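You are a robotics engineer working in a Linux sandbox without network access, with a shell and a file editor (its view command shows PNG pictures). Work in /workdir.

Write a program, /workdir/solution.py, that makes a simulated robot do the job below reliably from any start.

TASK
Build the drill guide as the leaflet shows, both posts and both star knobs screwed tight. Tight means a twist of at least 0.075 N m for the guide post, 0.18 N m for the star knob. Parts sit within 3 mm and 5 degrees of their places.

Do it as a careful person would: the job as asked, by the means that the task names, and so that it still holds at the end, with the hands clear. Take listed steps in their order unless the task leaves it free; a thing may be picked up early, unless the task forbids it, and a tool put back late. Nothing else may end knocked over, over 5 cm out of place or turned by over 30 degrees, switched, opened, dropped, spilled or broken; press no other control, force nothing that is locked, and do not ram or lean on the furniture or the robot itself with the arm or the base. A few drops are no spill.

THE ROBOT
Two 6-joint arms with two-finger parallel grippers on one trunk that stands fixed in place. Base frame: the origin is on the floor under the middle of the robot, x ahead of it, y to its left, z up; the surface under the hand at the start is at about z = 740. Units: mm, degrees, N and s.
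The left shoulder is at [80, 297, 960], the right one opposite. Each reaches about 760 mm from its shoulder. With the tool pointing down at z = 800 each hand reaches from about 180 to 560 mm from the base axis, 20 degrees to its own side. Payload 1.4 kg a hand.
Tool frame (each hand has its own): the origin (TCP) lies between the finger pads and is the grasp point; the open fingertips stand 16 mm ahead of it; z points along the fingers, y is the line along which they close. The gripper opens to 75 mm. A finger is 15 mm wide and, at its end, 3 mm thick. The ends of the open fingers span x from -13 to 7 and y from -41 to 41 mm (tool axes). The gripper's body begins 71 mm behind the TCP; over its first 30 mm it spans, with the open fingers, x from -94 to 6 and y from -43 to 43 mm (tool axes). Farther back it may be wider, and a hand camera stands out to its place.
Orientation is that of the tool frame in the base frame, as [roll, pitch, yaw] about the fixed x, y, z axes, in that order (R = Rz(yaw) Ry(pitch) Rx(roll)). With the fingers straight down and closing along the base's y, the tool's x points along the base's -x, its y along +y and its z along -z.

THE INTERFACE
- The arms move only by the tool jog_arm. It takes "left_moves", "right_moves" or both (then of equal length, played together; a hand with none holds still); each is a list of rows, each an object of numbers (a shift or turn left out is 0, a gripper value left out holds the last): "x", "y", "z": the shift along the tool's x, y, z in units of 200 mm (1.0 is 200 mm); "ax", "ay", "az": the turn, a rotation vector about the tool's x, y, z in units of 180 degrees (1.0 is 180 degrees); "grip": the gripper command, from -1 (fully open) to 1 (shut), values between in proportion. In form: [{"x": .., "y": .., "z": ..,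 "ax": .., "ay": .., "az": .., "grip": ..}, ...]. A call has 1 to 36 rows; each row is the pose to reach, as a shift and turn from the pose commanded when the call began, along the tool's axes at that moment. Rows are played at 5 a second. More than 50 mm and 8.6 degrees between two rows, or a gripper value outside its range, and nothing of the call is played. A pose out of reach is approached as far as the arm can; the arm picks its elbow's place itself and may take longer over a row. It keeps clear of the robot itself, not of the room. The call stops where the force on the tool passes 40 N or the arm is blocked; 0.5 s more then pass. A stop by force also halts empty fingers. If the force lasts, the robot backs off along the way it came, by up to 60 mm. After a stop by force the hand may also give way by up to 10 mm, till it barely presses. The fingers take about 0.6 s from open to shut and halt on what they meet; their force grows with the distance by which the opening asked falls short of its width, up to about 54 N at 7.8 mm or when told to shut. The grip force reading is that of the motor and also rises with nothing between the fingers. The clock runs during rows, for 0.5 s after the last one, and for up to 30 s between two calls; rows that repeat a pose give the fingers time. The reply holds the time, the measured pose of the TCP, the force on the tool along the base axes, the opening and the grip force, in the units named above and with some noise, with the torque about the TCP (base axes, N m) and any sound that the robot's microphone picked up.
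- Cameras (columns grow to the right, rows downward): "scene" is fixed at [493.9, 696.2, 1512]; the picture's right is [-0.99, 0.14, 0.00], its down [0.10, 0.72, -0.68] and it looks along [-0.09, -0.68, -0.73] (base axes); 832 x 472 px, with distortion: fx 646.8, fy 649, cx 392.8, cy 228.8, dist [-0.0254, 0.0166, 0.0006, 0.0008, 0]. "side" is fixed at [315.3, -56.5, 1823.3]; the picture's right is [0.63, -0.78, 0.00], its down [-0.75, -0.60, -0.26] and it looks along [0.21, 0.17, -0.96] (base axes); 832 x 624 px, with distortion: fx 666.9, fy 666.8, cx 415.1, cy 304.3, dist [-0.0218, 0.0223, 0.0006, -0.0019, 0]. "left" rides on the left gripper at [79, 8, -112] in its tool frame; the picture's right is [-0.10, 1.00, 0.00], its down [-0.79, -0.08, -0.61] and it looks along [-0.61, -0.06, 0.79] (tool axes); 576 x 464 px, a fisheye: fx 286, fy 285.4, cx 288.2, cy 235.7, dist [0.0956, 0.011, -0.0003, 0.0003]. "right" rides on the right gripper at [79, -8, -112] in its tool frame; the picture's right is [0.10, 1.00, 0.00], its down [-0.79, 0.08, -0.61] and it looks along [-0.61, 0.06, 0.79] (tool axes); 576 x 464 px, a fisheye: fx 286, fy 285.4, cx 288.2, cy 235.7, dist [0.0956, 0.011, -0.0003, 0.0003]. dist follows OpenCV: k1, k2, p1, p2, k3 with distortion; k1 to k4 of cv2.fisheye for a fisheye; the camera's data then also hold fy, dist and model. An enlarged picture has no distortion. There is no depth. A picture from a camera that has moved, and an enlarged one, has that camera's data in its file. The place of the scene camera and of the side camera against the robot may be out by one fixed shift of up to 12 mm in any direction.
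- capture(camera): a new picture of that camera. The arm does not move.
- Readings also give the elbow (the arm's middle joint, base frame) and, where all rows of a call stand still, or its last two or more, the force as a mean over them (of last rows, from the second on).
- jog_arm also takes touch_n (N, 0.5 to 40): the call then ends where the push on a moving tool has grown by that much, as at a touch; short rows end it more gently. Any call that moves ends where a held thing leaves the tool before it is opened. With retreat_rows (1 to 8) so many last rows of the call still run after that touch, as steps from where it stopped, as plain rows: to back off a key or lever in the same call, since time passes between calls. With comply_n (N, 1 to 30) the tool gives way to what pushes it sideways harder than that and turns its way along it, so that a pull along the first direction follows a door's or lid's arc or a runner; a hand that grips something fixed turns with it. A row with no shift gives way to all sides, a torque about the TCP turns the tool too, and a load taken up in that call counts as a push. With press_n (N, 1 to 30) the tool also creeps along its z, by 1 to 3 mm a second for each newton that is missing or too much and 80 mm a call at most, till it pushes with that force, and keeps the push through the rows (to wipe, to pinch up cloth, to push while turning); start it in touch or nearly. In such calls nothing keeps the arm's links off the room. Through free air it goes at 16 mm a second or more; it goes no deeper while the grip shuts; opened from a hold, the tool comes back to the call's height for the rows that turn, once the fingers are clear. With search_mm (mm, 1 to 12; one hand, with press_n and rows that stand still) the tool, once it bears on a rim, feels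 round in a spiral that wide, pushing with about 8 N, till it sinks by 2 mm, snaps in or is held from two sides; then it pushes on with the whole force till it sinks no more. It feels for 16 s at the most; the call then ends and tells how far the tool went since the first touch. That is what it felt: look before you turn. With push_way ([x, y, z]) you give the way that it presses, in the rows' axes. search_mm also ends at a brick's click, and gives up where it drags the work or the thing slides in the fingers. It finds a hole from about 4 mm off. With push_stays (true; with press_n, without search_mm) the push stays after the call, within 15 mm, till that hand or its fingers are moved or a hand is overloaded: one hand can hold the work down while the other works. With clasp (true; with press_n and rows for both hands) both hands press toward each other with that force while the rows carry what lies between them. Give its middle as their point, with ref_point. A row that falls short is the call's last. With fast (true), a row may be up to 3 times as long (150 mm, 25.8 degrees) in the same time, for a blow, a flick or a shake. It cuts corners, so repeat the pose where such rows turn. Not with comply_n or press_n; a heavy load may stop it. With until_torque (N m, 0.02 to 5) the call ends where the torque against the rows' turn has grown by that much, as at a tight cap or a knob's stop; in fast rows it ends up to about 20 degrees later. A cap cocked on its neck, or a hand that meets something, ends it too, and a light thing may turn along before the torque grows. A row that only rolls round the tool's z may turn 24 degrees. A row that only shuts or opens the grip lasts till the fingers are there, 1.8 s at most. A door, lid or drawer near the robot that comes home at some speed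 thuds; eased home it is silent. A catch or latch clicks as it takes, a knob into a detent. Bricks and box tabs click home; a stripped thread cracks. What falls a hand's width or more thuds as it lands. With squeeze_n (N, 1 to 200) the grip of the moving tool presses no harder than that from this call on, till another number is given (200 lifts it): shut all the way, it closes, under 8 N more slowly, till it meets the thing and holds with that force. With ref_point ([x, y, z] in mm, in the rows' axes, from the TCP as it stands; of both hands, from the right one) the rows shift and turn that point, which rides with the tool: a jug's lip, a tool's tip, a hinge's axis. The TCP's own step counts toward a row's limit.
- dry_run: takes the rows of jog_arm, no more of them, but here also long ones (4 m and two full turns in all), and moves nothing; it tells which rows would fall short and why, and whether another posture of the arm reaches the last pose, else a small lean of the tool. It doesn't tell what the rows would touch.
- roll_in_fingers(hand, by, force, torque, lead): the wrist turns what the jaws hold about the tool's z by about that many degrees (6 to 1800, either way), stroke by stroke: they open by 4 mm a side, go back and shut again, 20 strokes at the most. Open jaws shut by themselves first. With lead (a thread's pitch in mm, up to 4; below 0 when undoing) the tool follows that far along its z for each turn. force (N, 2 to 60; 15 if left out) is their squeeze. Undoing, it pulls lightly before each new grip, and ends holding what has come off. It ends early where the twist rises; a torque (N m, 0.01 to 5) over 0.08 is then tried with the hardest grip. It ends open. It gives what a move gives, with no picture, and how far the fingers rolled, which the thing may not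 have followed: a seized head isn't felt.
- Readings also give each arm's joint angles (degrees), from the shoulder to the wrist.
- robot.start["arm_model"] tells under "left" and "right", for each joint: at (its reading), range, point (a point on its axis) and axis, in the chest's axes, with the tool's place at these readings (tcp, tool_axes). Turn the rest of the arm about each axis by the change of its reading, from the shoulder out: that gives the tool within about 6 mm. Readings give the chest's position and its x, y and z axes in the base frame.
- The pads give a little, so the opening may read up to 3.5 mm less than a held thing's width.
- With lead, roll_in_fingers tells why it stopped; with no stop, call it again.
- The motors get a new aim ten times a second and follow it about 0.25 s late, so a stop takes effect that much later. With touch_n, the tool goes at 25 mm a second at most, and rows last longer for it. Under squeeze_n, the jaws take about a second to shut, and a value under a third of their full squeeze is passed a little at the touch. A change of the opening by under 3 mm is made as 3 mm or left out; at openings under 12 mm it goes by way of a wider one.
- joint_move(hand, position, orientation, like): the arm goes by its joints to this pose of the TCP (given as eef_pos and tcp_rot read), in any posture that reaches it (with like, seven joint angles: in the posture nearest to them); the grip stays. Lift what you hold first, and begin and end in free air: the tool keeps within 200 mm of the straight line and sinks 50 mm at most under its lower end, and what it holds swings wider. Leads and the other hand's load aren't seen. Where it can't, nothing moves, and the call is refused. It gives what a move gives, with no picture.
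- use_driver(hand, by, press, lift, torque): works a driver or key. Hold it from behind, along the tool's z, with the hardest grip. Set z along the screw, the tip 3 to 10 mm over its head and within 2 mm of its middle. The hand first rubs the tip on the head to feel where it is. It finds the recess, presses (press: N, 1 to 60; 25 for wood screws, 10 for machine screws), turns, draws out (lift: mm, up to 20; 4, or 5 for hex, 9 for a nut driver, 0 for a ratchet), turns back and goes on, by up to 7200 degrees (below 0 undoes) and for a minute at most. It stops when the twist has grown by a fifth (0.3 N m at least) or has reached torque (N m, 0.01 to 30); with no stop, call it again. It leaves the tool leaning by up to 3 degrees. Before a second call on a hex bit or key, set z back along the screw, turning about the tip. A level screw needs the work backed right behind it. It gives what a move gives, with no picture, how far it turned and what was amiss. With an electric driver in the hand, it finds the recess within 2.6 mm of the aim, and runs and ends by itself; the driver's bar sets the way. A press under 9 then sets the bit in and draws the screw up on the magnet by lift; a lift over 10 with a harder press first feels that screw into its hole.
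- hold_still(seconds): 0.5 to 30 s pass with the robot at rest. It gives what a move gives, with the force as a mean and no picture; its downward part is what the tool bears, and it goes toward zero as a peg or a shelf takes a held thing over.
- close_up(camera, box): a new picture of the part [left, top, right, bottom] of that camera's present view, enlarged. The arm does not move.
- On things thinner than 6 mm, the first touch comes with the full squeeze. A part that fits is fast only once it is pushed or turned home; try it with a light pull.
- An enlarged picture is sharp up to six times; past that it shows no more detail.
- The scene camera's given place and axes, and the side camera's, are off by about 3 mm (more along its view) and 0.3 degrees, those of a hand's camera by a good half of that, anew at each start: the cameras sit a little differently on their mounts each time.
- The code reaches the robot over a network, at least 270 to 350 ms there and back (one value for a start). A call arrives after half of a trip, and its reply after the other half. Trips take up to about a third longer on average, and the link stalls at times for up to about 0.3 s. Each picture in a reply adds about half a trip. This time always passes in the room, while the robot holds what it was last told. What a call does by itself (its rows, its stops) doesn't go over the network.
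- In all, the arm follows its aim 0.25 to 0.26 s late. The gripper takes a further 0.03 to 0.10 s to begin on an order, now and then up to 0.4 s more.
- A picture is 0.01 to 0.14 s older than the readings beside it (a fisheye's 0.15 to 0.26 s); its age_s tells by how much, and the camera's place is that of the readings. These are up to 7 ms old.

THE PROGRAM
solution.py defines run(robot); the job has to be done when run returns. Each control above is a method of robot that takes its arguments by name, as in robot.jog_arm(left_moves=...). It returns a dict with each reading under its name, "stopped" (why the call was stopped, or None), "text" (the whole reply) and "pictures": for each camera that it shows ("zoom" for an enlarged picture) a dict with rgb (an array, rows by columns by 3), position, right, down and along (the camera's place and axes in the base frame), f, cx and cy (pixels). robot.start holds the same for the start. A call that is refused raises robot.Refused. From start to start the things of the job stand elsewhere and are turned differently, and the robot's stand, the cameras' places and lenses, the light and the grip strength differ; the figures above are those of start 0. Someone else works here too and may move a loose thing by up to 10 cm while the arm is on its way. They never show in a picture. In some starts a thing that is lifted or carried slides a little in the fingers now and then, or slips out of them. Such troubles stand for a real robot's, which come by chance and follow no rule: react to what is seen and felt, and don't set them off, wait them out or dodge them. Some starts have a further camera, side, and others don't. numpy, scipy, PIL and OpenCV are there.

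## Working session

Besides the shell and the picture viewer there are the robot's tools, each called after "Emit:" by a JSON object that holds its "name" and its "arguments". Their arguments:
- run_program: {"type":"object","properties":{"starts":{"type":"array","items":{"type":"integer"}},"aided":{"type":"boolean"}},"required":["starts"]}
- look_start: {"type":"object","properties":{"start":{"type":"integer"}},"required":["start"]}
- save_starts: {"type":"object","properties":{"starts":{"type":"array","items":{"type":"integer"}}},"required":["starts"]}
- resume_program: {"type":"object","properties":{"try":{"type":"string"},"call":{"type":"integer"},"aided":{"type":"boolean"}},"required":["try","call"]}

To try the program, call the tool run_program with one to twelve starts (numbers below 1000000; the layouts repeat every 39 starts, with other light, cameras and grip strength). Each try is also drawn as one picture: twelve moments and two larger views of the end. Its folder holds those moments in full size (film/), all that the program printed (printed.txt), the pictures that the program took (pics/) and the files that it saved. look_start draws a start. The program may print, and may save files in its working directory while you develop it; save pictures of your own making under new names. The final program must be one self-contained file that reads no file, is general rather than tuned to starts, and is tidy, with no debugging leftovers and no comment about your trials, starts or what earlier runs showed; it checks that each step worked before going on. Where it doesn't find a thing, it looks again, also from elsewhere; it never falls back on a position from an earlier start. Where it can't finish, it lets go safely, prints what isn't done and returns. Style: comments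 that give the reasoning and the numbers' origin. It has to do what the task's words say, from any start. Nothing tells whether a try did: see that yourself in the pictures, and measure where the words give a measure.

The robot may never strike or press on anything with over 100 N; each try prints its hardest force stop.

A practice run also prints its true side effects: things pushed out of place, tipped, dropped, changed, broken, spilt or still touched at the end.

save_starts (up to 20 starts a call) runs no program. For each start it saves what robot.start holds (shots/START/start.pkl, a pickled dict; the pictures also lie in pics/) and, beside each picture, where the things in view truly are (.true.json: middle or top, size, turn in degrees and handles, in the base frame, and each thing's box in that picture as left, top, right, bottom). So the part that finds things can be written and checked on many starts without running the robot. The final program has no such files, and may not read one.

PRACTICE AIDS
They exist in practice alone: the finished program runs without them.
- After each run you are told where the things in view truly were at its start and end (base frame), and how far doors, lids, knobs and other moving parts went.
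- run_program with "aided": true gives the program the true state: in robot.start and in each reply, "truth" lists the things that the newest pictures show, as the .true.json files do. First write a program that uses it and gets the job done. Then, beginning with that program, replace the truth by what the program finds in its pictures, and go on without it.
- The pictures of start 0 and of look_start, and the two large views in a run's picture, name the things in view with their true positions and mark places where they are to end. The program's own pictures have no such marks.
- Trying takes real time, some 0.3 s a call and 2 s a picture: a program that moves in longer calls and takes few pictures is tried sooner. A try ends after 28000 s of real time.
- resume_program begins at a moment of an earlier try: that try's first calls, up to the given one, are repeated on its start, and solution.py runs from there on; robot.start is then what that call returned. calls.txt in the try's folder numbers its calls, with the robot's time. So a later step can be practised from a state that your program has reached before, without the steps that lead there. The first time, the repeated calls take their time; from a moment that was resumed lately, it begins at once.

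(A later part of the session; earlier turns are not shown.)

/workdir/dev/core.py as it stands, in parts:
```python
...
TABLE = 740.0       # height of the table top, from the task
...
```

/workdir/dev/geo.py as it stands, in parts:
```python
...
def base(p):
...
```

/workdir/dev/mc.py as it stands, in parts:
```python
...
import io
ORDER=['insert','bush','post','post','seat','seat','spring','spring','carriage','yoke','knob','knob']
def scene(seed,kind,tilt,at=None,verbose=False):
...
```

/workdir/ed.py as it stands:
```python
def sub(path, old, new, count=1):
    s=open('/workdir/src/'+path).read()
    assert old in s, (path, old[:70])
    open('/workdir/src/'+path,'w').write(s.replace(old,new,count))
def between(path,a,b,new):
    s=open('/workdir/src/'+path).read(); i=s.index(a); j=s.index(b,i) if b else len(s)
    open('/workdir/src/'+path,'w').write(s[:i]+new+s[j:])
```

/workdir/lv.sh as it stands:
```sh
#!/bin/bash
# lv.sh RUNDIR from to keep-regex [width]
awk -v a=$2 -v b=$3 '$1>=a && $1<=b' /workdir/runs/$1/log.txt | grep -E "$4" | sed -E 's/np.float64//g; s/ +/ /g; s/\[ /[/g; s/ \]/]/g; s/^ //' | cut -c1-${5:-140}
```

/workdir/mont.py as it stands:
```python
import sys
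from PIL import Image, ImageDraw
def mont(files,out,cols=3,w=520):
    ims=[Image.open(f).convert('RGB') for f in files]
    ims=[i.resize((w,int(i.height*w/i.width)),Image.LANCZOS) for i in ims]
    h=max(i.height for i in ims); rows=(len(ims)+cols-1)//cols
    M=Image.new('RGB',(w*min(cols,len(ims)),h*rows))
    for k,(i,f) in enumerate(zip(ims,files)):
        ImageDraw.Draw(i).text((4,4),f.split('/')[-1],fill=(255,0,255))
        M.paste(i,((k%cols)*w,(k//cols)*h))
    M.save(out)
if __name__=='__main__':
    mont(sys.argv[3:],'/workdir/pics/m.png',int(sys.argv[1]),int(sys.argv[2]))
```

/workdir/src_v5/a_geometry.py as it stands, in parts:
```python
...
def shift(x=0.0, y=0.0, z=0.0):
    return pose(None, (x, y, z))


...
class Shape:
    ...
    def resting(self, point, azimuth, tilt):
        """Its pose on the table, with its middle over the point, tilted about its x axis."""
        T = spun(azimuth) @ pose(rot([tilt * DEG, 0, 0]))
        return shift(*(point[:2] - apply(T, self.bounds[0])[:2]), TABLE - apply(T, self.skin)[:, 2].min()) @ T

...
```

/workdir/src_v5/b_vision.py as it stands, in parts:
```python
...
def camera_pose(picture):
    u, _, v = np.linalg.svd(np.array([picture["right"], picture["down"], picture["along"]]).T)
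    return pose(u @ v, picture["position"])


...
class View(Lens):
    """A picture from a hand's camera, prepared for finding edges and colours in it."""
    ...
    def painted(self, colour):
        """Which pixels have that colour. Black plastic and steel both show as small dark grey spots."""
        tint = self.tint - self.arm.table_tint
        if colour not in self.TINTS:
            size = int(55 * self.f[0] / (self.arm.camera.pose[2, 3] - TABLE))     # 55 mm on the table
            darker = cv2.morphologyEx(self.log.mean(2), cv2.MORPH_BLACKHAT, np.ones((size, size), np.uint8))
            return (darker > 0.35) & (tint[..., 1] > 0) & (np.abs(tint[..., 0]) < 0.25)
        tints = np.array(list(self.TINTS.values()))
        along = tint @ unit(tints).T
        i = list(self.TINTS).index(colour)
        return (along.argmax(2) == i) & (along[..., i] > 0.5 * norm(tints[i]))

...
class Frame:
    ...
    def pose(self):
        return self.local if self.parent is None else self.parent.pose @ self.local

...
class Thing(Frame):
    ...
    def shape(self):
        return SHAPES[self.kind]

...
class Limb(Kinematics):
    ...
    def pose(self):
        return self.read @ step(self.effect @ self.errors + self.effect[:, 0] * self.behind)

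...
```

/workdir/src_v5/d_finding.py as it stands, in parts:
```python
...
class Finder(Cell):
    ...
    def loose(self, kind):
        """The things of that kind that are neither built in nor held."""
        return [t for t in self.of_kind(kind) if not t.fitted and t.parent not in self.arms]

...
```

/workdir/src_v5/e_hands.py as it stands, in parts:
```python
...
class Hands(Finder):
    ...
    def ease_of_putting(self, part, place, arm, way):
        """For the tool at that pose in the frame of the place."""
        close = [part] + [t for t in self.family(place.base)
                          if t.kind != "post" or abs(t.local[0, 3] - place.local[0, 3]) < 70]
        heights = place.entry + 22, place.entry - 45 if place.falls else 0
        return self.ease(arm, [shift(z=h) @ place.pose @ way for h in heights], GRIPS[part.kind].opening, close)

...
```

```bash
cd /workdir; ./lv.sh 030_start17 140 200 "=====|FAILED|plan|TRUTH|believed|fit .* (bush|rack|post)|travel" 105 | cut -d' ' -f1,3- | head -36; ls runs/030_start17/ov | awk -F_ '$1>=150 && $1<=170' | tr '\n' ' '
```

```text
157 ===== bush
157 plan bush left -11.29 (50, 44, None)
157 travel right 1 13 [330. -400. 1030.] 18
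158 travel left 3 17 [699.6 133.18 842.39] 18
160 fit left rack sup 0.47 n 191 sur 3.2 col 1.00 True
160 fit left post sup 0.40 n 319 sur 1.6 col 1.00 True
160 fit left bush sup 0.19 n 27 sur 3.2 col 1.00 False
162 fit left bush sup 0.25 n 64 sur 2.9 col 1.00 False
162 FAILED the bush is no longer where it was
162 travel left 2 11 [450. 200. 1030.] 18
164 fit left rack sup 0.72 n 97 sur 2.3 col 1.00 True
164 fit left post sup 0.75 n 76 sur 2.0 col 1.00 True
164 fit left post sup 0.69 n 76 sur 1.2 col 1.00 True
165 fit left bush sup 0.18 n 16 sur 0.5 col 1.00 False
165 fit left bush sup 0.22 n 16 sur 0.6 col 1.00 False
165 fit left bush sup 0.33 n 14 sur 1.3 col 1.00 True
165 fit left bush sup 0.37 n 14 sur 0.6 col 1.00 True
165 fit left bush sup 0.34 n 16 sur 0.7 col 1.00 True
165 fit left bush sup 0.33 n 15 sur 0.8 col 1.00 True
165 fit left bush sup 0.29 n 16 sur 0.6 col 1.00 False
165 fit left bush sup 0.32 n 16 sur 1.7 col 1.00 True
165 fit left bush sup 0.32 n 13 sur 1.5 col 1.00 False
165 fit left bush sup 0.34 n 14 sur 1.3 col 1.00 True
165 fit left bush sup 0.15 n 14 sur 0.8 col 1.00 False
165 fit left bush sup 0.44 n 12 sur 1.2 col 1.00 False
165 fit left bush sup 0.20 n 15 sur 0.5 col 1.00 False
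166 fit left bush sup 0.32 n 14 sur 0.7 col 1.00 True
166 fit left bush sup 0.36 n 16 sur 0.9 col 1.00 True
167 fit left bush sup 0.23 n 16 sur 1.2 col 1.00 False
167 fit left bush sup 0.22 n 16 sur 1.1 col 1.00 False
167 fit left bush sup 0.42 n 16 sur 1.6 col 1.00 True
167 fit left bush sup 0.38 n 14 sur 1.3 col 1.00 True
167 fit left bush sup 0.35 n 14 sur 1.7 col 1.00 True
167 fit left bush sup 0.23 n 14 sur 1.3 col 1.00 False
167 fit left bush sup 0.26 n 14 sur 1.0 col 1.00 False
167 fit left bush sup 0.38 n 13 sur 1.4 col 1.00 False
0152_r3.jpg 0153_l4.jpg 0157_l0.jpg 0157_l6.jpg 0157_l8.jpg 0157_r5.jpg 0157_r7.jpg 0157_r9.jpg 0160_l1.jpg 0161_l2.jpg 0162_l3.jpg 0164_l4.jpg 0165_l0.jpg 0165_l1.jpg 0165_l2.jpg 0165_l3.jpg 0165_l4.jpg 0165_l5.jpg 0165_l6.jpg 0165_l7.jpg 0165_l8.jpg 0165_l9.jpg 0166_l0.jpg 0166_l1.jpg 0166_l2.jpg 0166_l3.jpg 0166_l4.jpg 0166_l5.jpg 0166_l6.jpg 0166_l7.jpg 0166_l8.jpg 0166_l9.jpg 0167_l0.jpg 0167_l1.jpg 0167_l2.jpg 0167_l3.jpg 0167_l4.jpg 0167_l5.jpg 0167_l6.jpg 0167_l7.jpg 0167_l8.jpg 0167_l9.jpg 0169_r7.jpg 0170_r0.jpg 0170_r1.jpg 0170_r2.jpg 0170_r3.jpg 0170_r4.jpg 0170_r5.jpg 0170_r6.jpg 0170_r7.jpg 0170_r8.jpg 0170_r9.jpg 
```

```bash
cd /workdir; d=runs/030_start17/ov; python3 mont.py 2 700 $d/0160_l1.jpg $d/0162_l3.jpg; ./lv.sh 030_start17 0 164 "fit .* (bush|rack|post)" 105 | cut -d' ' -f1,4-9,13 | tr '\n' ';' | cut -c1-1500; cat runs/030_start17/printed.txt | tail -12 | cut -c1-200
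```

```text
11 right rack sup 0.70 n 234 1.00;11 right post sup 0.64 n 206 1.00;11 right post sup 0.11 n 77 1.00;11 right bush sup 0.19 n 22 1.00;11 right rack sup 0.73 n 232 1.00;11 right post sup 0.64 n 205 1.00;11 right post sup 0.64 n 193 1.00;11 right bush sup 0.53 n 23 1.00;11 right rack sup 0.73 n 232 1.00;11 right post sup 0.64 n 205 1.00;11 right post sup 0.64 n 193 1.00;11 right bush sup 0.53 n 23 1.00;20 left rack sup 0.47 n 88 1.00;20 left post sup 0.76 n 60 1.00;20 left post sup 0.77 n 62 1.00;26 right rack sup 0.60 n 75 1.00;26 right post sup 0.68 n 55 1.00;26 right post sup 0.68 n 52 1.00;30 left rack sup 0.62 n 98 1.00;30 left post sup 0.73 n 76 1.00;30 left post sup 0.72 n 76 1.00;36 right rack sup 0.61 n 1 1.00;71 left rack sup 0.46 n 108 1.00;71 left post sup 0.12 n 71 1.00;98 right rack sup 0.74 n 56 1.00;98 right post sup 0.64 n 62 1.00;104 right rack sup 0.26 n 1 1.00;108 right rack sup 0.75 n 53 1.00;108 right post sup 0.60 n 61 1.00;111 right rack sup 0.70 n 58 1.00;111 right post sup 0.44 n 80 1.00;111 right post sup 0.48 n 75 1.00;160 left rack sup 0.47 n 191 1.00;160 left post sup 0.40 n 319 1.00;160 left bush sup 0.19 n 27 1.00;162 left bush sup 0.25 n 64 1.00;164 left rack sup 0.72 n 97 1.00;164 left post sup 0.75 n 76 1.00;164 left post sup 0.69 n 76 1.00;
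Trying again: the insert was dropped
Trying again: the insert is no longer where it was
Trying again: the bush is no longer where it was
Trying again: the bush can't be brought to its place from where it seems to be
Trying again: the bush did not come between the fingers
Trying again: the bush can't be brought to its place from where it seems to be
Trying again: the bush can't be brought to its place from where it seems to be
Trying again: the bush can't be brought to its place from where it seems to be
Trying again: the bush can't be brought to its place from where it seems to be
```

View /workdir/pics/m.png

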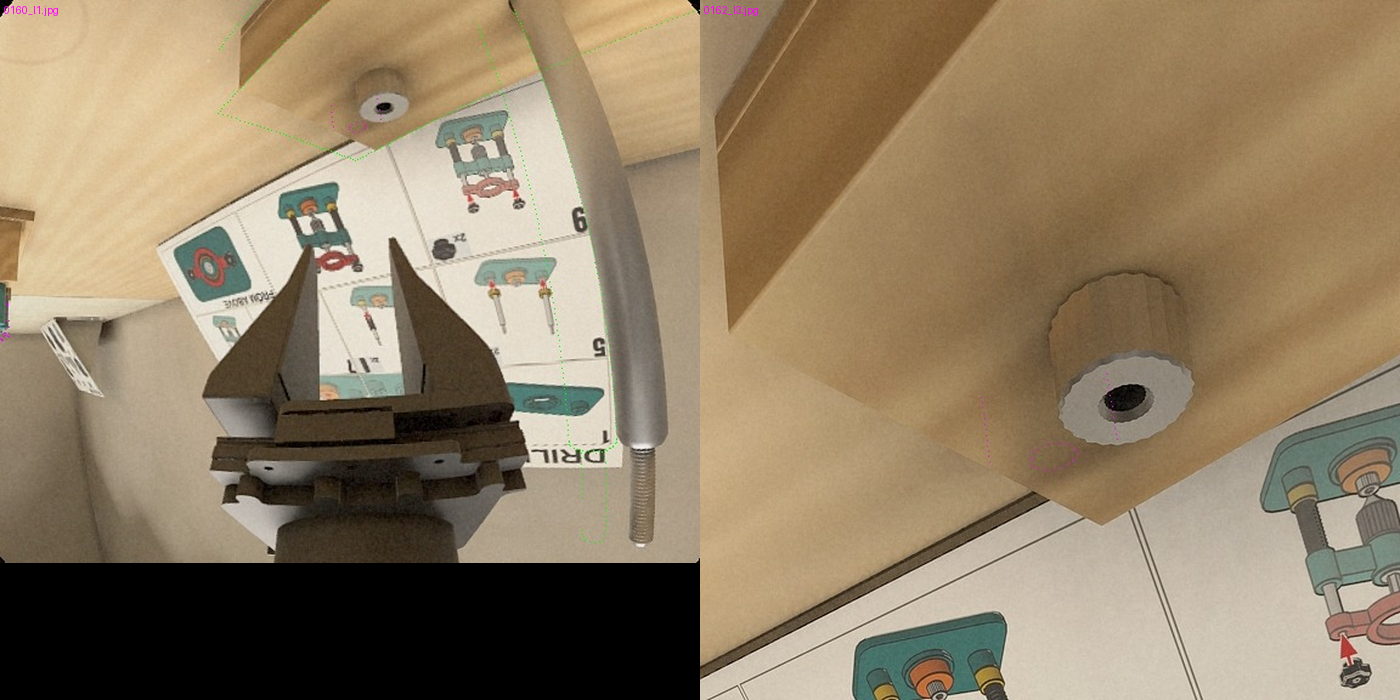

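```bash
cd /workdir/dev; cat > feas1.py <<'E'
from mc import *
s,place,p,yaw,room=scene(0,'carriage',0,(640,-200,0)); part=s.loose('carriage')[0]; g=GRIPS['carriage']; base=place.base
for x in (360,400):
    base.local=base.shape.resting(np.array([x,0.]),90,0)
    print('x',x,'tilts',(-60,-48,-42,-36,10,20,28,36,44,52,60,66,72,84))
    for arm in s.arms[1:]:
        for waz in (-60,0,20,40,50,60,70,120,180,-120):
            print(arm.side,'%4d'%waz,' '.join('%4.0f'%s.ease_of_putting(part,place,arm,g.way(waz-90,t,None if 0<=t<=60 else 96)) for t in (-60,-48,-42,-36,10,20,28,36,44,52,60,66,72,84)).replace('-inf','   .'))
E
python3 feas1.py; cd ..; ./lv.sh 030_start11 0 900 "plan carr|carriage believed|lifted|FAILED|at grasp" 140 | tail -n +30 | head -12
```

```text
x 360 tilts (-60, -48, -42, -36, 10, 20, 28, 36, 44, 52, 60, 66, 72, 84)
right  -60  -14    .    .    .    .    .    .    .    .    .    .    .    .    .
right    0    .    .    .    .    .   -2   -2   -2   -2   -3   -3   -3   -3   -3
right   20    .    .    .    .    .   -1   -1   -1   -1   -1   -2   -2   -2   -4
right   40    .    .    .    .    .   -0   -0   -0   -0   -0   -0   -0   -0    .
right   50    .    .    .    .    .   -0   -1   -5   -5   -4   -4   -3   -1    .
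right   60    .    .    .    .    .   -1   -1   -8    .    .    .    .   -8    .
right   70    .    .    .    .    .   -1   -1   -5    .    .    .    .    .   -8
right  120    .    .    .    .    .    .    .    .    .    .    .    .    .    .
right  180    .    .    .    .    .    .    .    .    .    .    .    .    .    .
right -120    .    .    .    .    .    .    .    .    .    .    .    .    .    .
x 400 tilts (-60, -48, -42, -36, 10, 20, 28, 36, 44, 52, 60, 66, 72, 84)
right  -60    .    .    .    .    .    .    .    .    .    .    .    .    .    .
right    0    .    .    .    .    .   -5   -2   -2   -2   -2   -3   -3   -3   -2
right   20    .    .    .    .    .   -1   -1   -1   -1   -1   -1   -1   -1   -1
right   40    .    .    .    .    .   -0   -0   -0   -0   -0   -0   -0   -0   -2
right   50    .    .    .    .    .   -1   -1   -5   -5   -4   -4   -3   -2   -3
right   60    .    .    .    .    .   -1   -1   -8    .    .    .    .   -8   -2
right   70    .    .    .    .    .   -2   -1   -5    .    .    .    .    .   -6
right  120    .    .    .    .    .    .    .    .    .    .    .    .    .    .
right  180    .    .    .    .    .    .    .    .    .    .    .    .    .    .
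right -120    .    .    .    .    .    .    .    .    .    .    .    .    .    .
490 844 FAILED the carriage can't be brought to its place from where it seems to be
492 847 FAILED the carriage can't be brought to its place from where it seems to be
494 849 FAILED the carriage can't be brought to its place from where it seems to be
496 851 FAILED the carriage can't be brought to its place from where it seems to be
```

```bash
cd /workdir; d=runs/030_start13/ov; ./lv.sh 030_start13 115 131 "travel|believed" 100; python3 mont.py 3 500 $(ls $d/0117_* $d/0118_* 2>/dev/null| head -1) $(ls -t $d/0123_* | head -1) $(ls -t $d/0131_* | head -1)
```

```text
115 168 travel left 1 7 [360. 215. 1030.] 18
120 170 travel left 1 4 [450. 200. 1030.] 18
123 176 post believed [524.18 737.91 746.37] foot 744.2 lean 88.6 true [611. 163. 836.] [746. 927.] 
123 176 travel right 1 9 [400. -60. 1030.] 18
125 181 travel right 1 4 [480. -60. 1030.] 18
128 184 travel left 1 7 [400. 400. 1030.] 18
131 189 post believed [361.2 168.59 747.68] foot 749.5 lean 91.2 true [371. 158. 746.] [738. 754.] 9
131 189 travel right 1 10 [330. -400. 1030.] 18
```

View /workdir/pics/m.png

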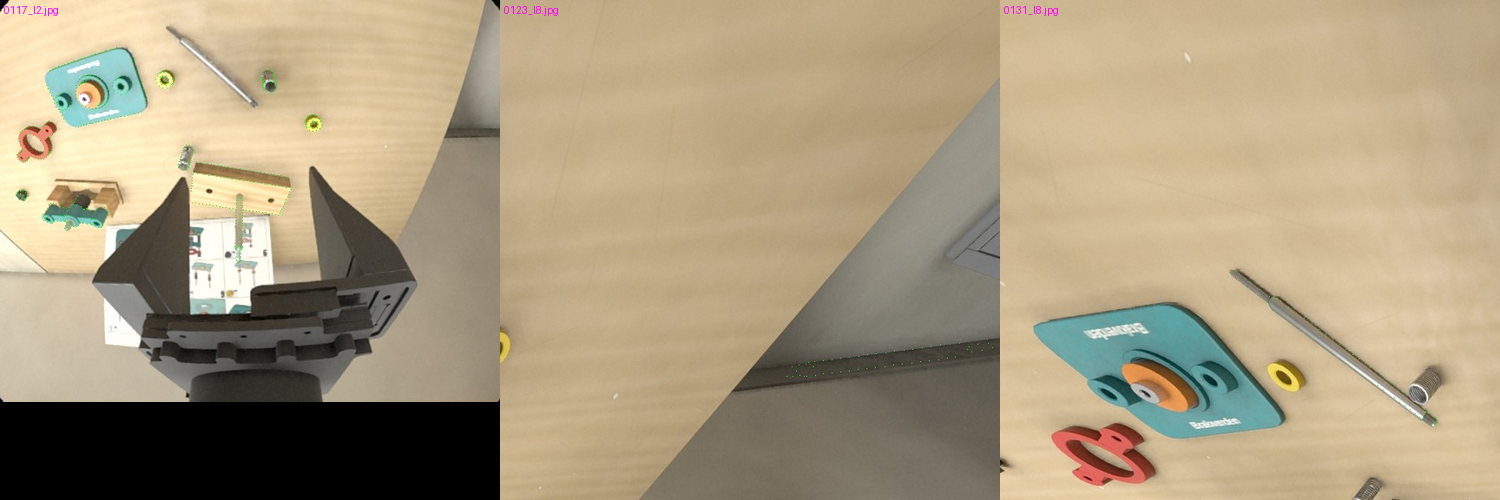

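```bash
cd /workdir; ls runs/030_start13/pics | sed -n '1,6p' | tr '\n' ' '; ls runs/030_start13/pics | wc -l; ls runs/030_start13/pics | grep -E "^(11[5-9]|12[0-9])" | grep png | tr '\n' ' '; ./lv.sh 030_start13 116 120 "try" 60 | head -30 | tr '\n' ';'
```

```text
000_left.json 000_left.png 000_right.json 000_right.png 000_scene.json 000_scene.png 248
120_left.png 121_zoom.png 124_zoom.png 125_zoom.png 129_left.png 118 170 try post [429.99 555.03] 0 0.00;118 170 try post [425.85 557.31] 3 0.00;119 170 try post [306.92 155.4] 0 0.00;119 170 try post [310.18 152.] 3 0.00;119 170 try post [380.52 70.84] 90 0.00;119 170 try post [404.91 110.84] 90 0.00;119 170 try post [406.02 157.68] 90 0.00;119 170 try post [383.57 198.79] 90 0.00;119 170 try post [343.57 223.18] 90 0.00;119 170 try post [296.74 224.29] 90 0.00;119 170 try post [255.62 201.84] 90 0.00;119 170 try post [231.24 161.84] 90 0.00;119 170 try post [230.12 115.01] 90 0.00;119 170 try post [252.57 73.89] 90 0.00;119 170 try post [292.57 49.51] 90 0.00;119 170 try post [339.41 48.39] 90 0.00;120 170 try post [370.18 207.23] 0 0.00;120 170 try post [372.95 203.43] 3 0.00;120 170 try post [452.51 129.65] 90 0.00;120 170 try post [481.74 166.26] 90 0.00;120 170 try post [488.75 212.58] 90 0.00;120 170 try post [471.66 256.2] 90 0.00;120 170 try post [435.05 285.43] 90 0.00;120 170 try post [388.73 292.44] 90 0.00;120 170 try post [345.11 275.35] 90 0.00;120 170 try post [315.88 238.74] 90 0.00;120 170 try post [308.87 192.42] 90 0.00;120 170 try post [325.96 148.8] 90 0.00;120 170 try post [362.57 119.57] 90 0.00;120 170 try post [408.89 112.56] 90 0.00;
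```

```bash
cd /workdir/dev; cat > mask1.py <<'E'
from dbg import *
import json,glob
from PIL import Image
class A: pass
def load(f):
    d=json.load(open(f[:-4]+'.json')); d['rgb']=np.array(Image.open(f).convert('RGB')); a=A(); a.camera=A(); a.camera.pose=camera_pose(d)
    v=View(d,a); a.table_tint=np.median(v.tint[60:200,160:420],(0,1)); return v
if __name__=='__main__':
    rows=[]
    for f in sys.argv[1:]:
        v=load(f); t=v.tint-v.arm.table_tint
        rows.append(np.hstack([v.rgb,np.dstack([np.uint8(np.clip(t[...,1]*500+60,0,255))]*3),np.dstack([np.uint8(v.painted('steel')*255)]*3)])[:330])
    cv2.imwrite('../pics/m.png',np.vstack(rows)[...,::-1])
E
ls ../runs/030_start13/pics/*_left.png ../runs/030_start20/pics/*_left.png | sed 's/.*runs.//' | tr '\n' ' ' | cut -c1-900; ../lv.sh 030_start20 0 900 "INJECT|believed.*lean (8|9)" 100 | head -5; python3 mask1.py ../runs/030_start13/pics/120_left.png ../runs/030_start13/pics/129_left.png
```

```text
030_start13/pics/000_left.png 030_start13/pics/020_left.png 030_start13/pics/025_left.png 030_start13/pics/051_left.png 030_start13/pics/078_left.png 030_start13/pics/088_left.png 030_start13/pics/120_left.png 030_start13/pics/129_left.png 030_start13/pics/142_left.png 030_start13/pics/147_left.png 030_start13/pics/156_left.png 030_start13/pics/161_left.png 030_start13/pics/174_left.png 030_start13/pics/188_left.png 030_start13/pics/260_left.png 030_start13/pics/263_left.png 030_start13/pics/270_left.png 030_start13/pics/278_left.png 030_start13/pics/287_left.png 030_start13/pics/296_left.png 030_start13/pics/302_left.png 030_start13/pics/310_left.png 030_start13/pics/317_left.png 030_start20/pics/000_left.png 030_start20/pics/021_left.png 030_start20/pics/030_left.png 030_start20/pics/059_left.png 030_start20/pics/088_left.png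 030_start20/pics/098_left.png 030_start20/pics/101_left.png 
79 95 INJECT shift rack bush 50 [616.26 272.74 757.06]
132 171 INJECT drop post [446.87 24.91 888.39]
137 177 post believed [546.55 -130.67 747.13] foot 746.8 lean 89.8 true [526. -139. 746.] [738. 754.
138 177 post believed [805.54 323.55 745.87] foot 744.8 lean 89.3 true [621. 243. 836.] [745. 927.] 
152 202 post believed [471.94 -653.14 746.31] foot 745.4 lean 89.4 true [526. -139. 746.] [738. 754.
```

View /workdir/pics/m.png

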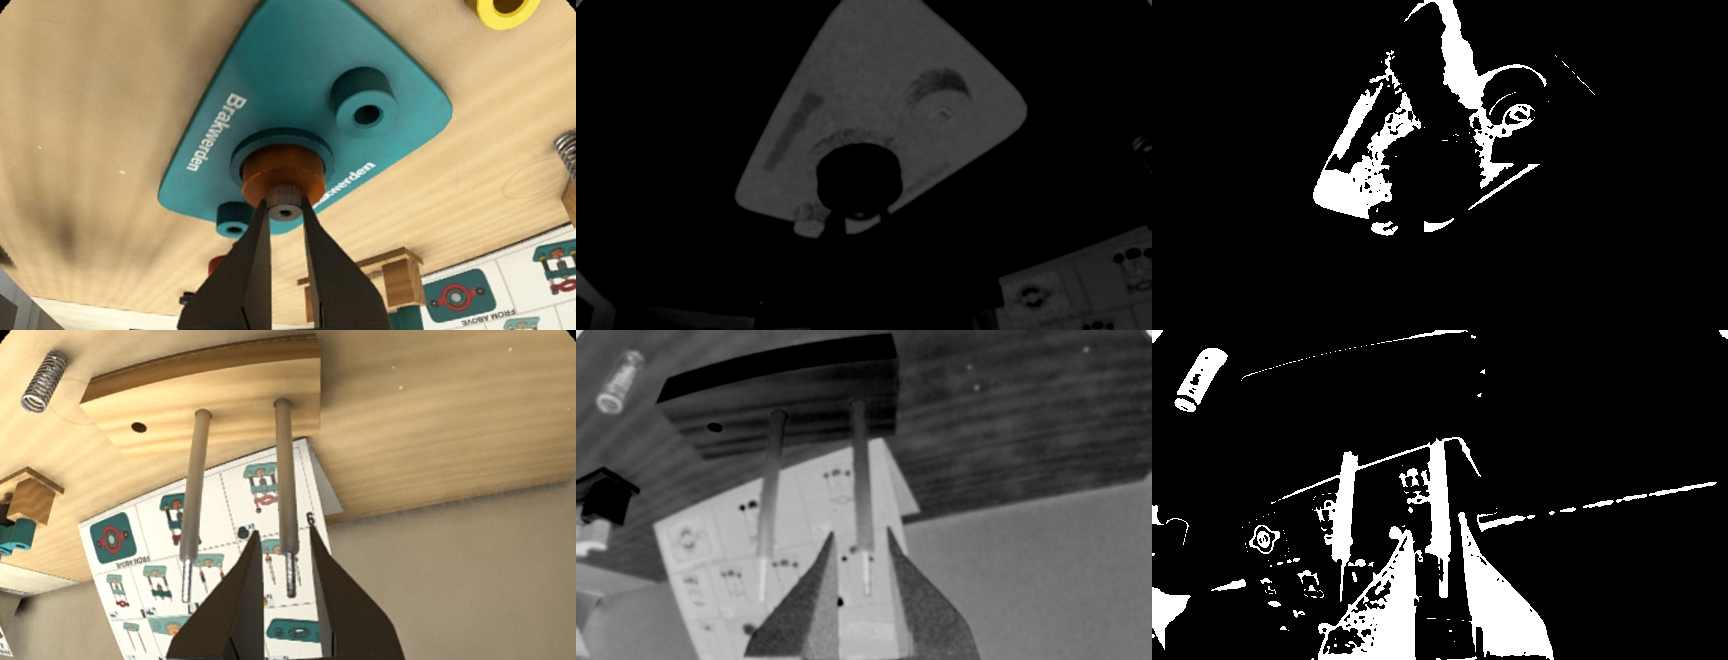

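```bash
cd /workdir; python3 - <<'E'
from ed import *
sub('b_vision.py','''        """Which pixels have that colour. Black plastic and steel both show as small dark grey spots."""
        tint = self.tint - self.arm.table_tint
        if colour not in self.TINTS:
            size = int(55 * self.f[0] / (self.arm.camera.pose[2, 3] - TABLE))     # 55 mm on the table
            darker = cv2.morphologyEx(self.log.mean(2), cv2.MORPH_BLACKHAT, np.ones((size, size), np.uint8))
            return (darker > 0.35) & (tint[..., 1] > 0) & (np.abs(tint[..., 0]) < 0.25)
''','''        """Which pixels have that colour. Black plastic and steel both show as small grey spots, which
        are darker or bluer than the wood round them."""
        tint = self.tint - self.arm.table_tint
        if colour not in self.TINTS:
            size = int(55 * self.f[0] / (self.arm.camera.pose[2, 3] - TABLE))     # 55 mm on the table
            darker = cv2.morphologyEx(self.log.mean(2), cv2.MORPH_BLACKHAT, np.ones((size, size), np.uint8))
            bluer = cv2.morphologyEx(tint[..., 1], cv2.MORPH_TOPHAT, np.ones((size, size), np.uint8))
            return ((darker > 0.35) | (bluer > 0.14)) & (tint[..., 1] > 0) & (np.abs(tint[..., 0]) < 0.25)
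''')
E
./build.sh; cd dev; cat > mask2.py <<'E'
from mask1 import *
rows=[]
d=json.load(open('../runs/030_start13/pics/129_left.json'))
for f in sys.argv[1:]:
    d['rgb']=np.uint8((np.array(Image.open(f).convert('RGB'))/255.)**(1/.7)*255); a=A(); a.camera=A(); a.camera.pose=shift(0,0,1140)
    v=View(d,a); a.table_tint=np.median(v.tint[60:200,160:420],(0,1)); t=v.tint-a.table_tint
    rows.append(np.hstack([v.rgb,np.dstack([np.uint8(v.painted('steel')*255)]*3)])[:300])
cv2.imwrite('../pics/m.png',np.vstack(rows)[...,::-1])
E
python3 - <<'E'
import glob,os
from PIL import Image
for r,lo,hi in (('030_start20',132,140),):
    print([os.path.basename(f) for f in sorted(glob.glob(f'/workdir/runs/{r}/ov/*.jpg')) if lo<=int(os.path.basename(f)[:4])<=hi and Image.open(f).size==(576,464)])
E
python3 mask2.py ../runs/030_start13/ov/0117_l2.jpg $(ls ../runs/030_start20/ov/0136_* | head -1)
```

```text
['0136_l4.jpg']
```

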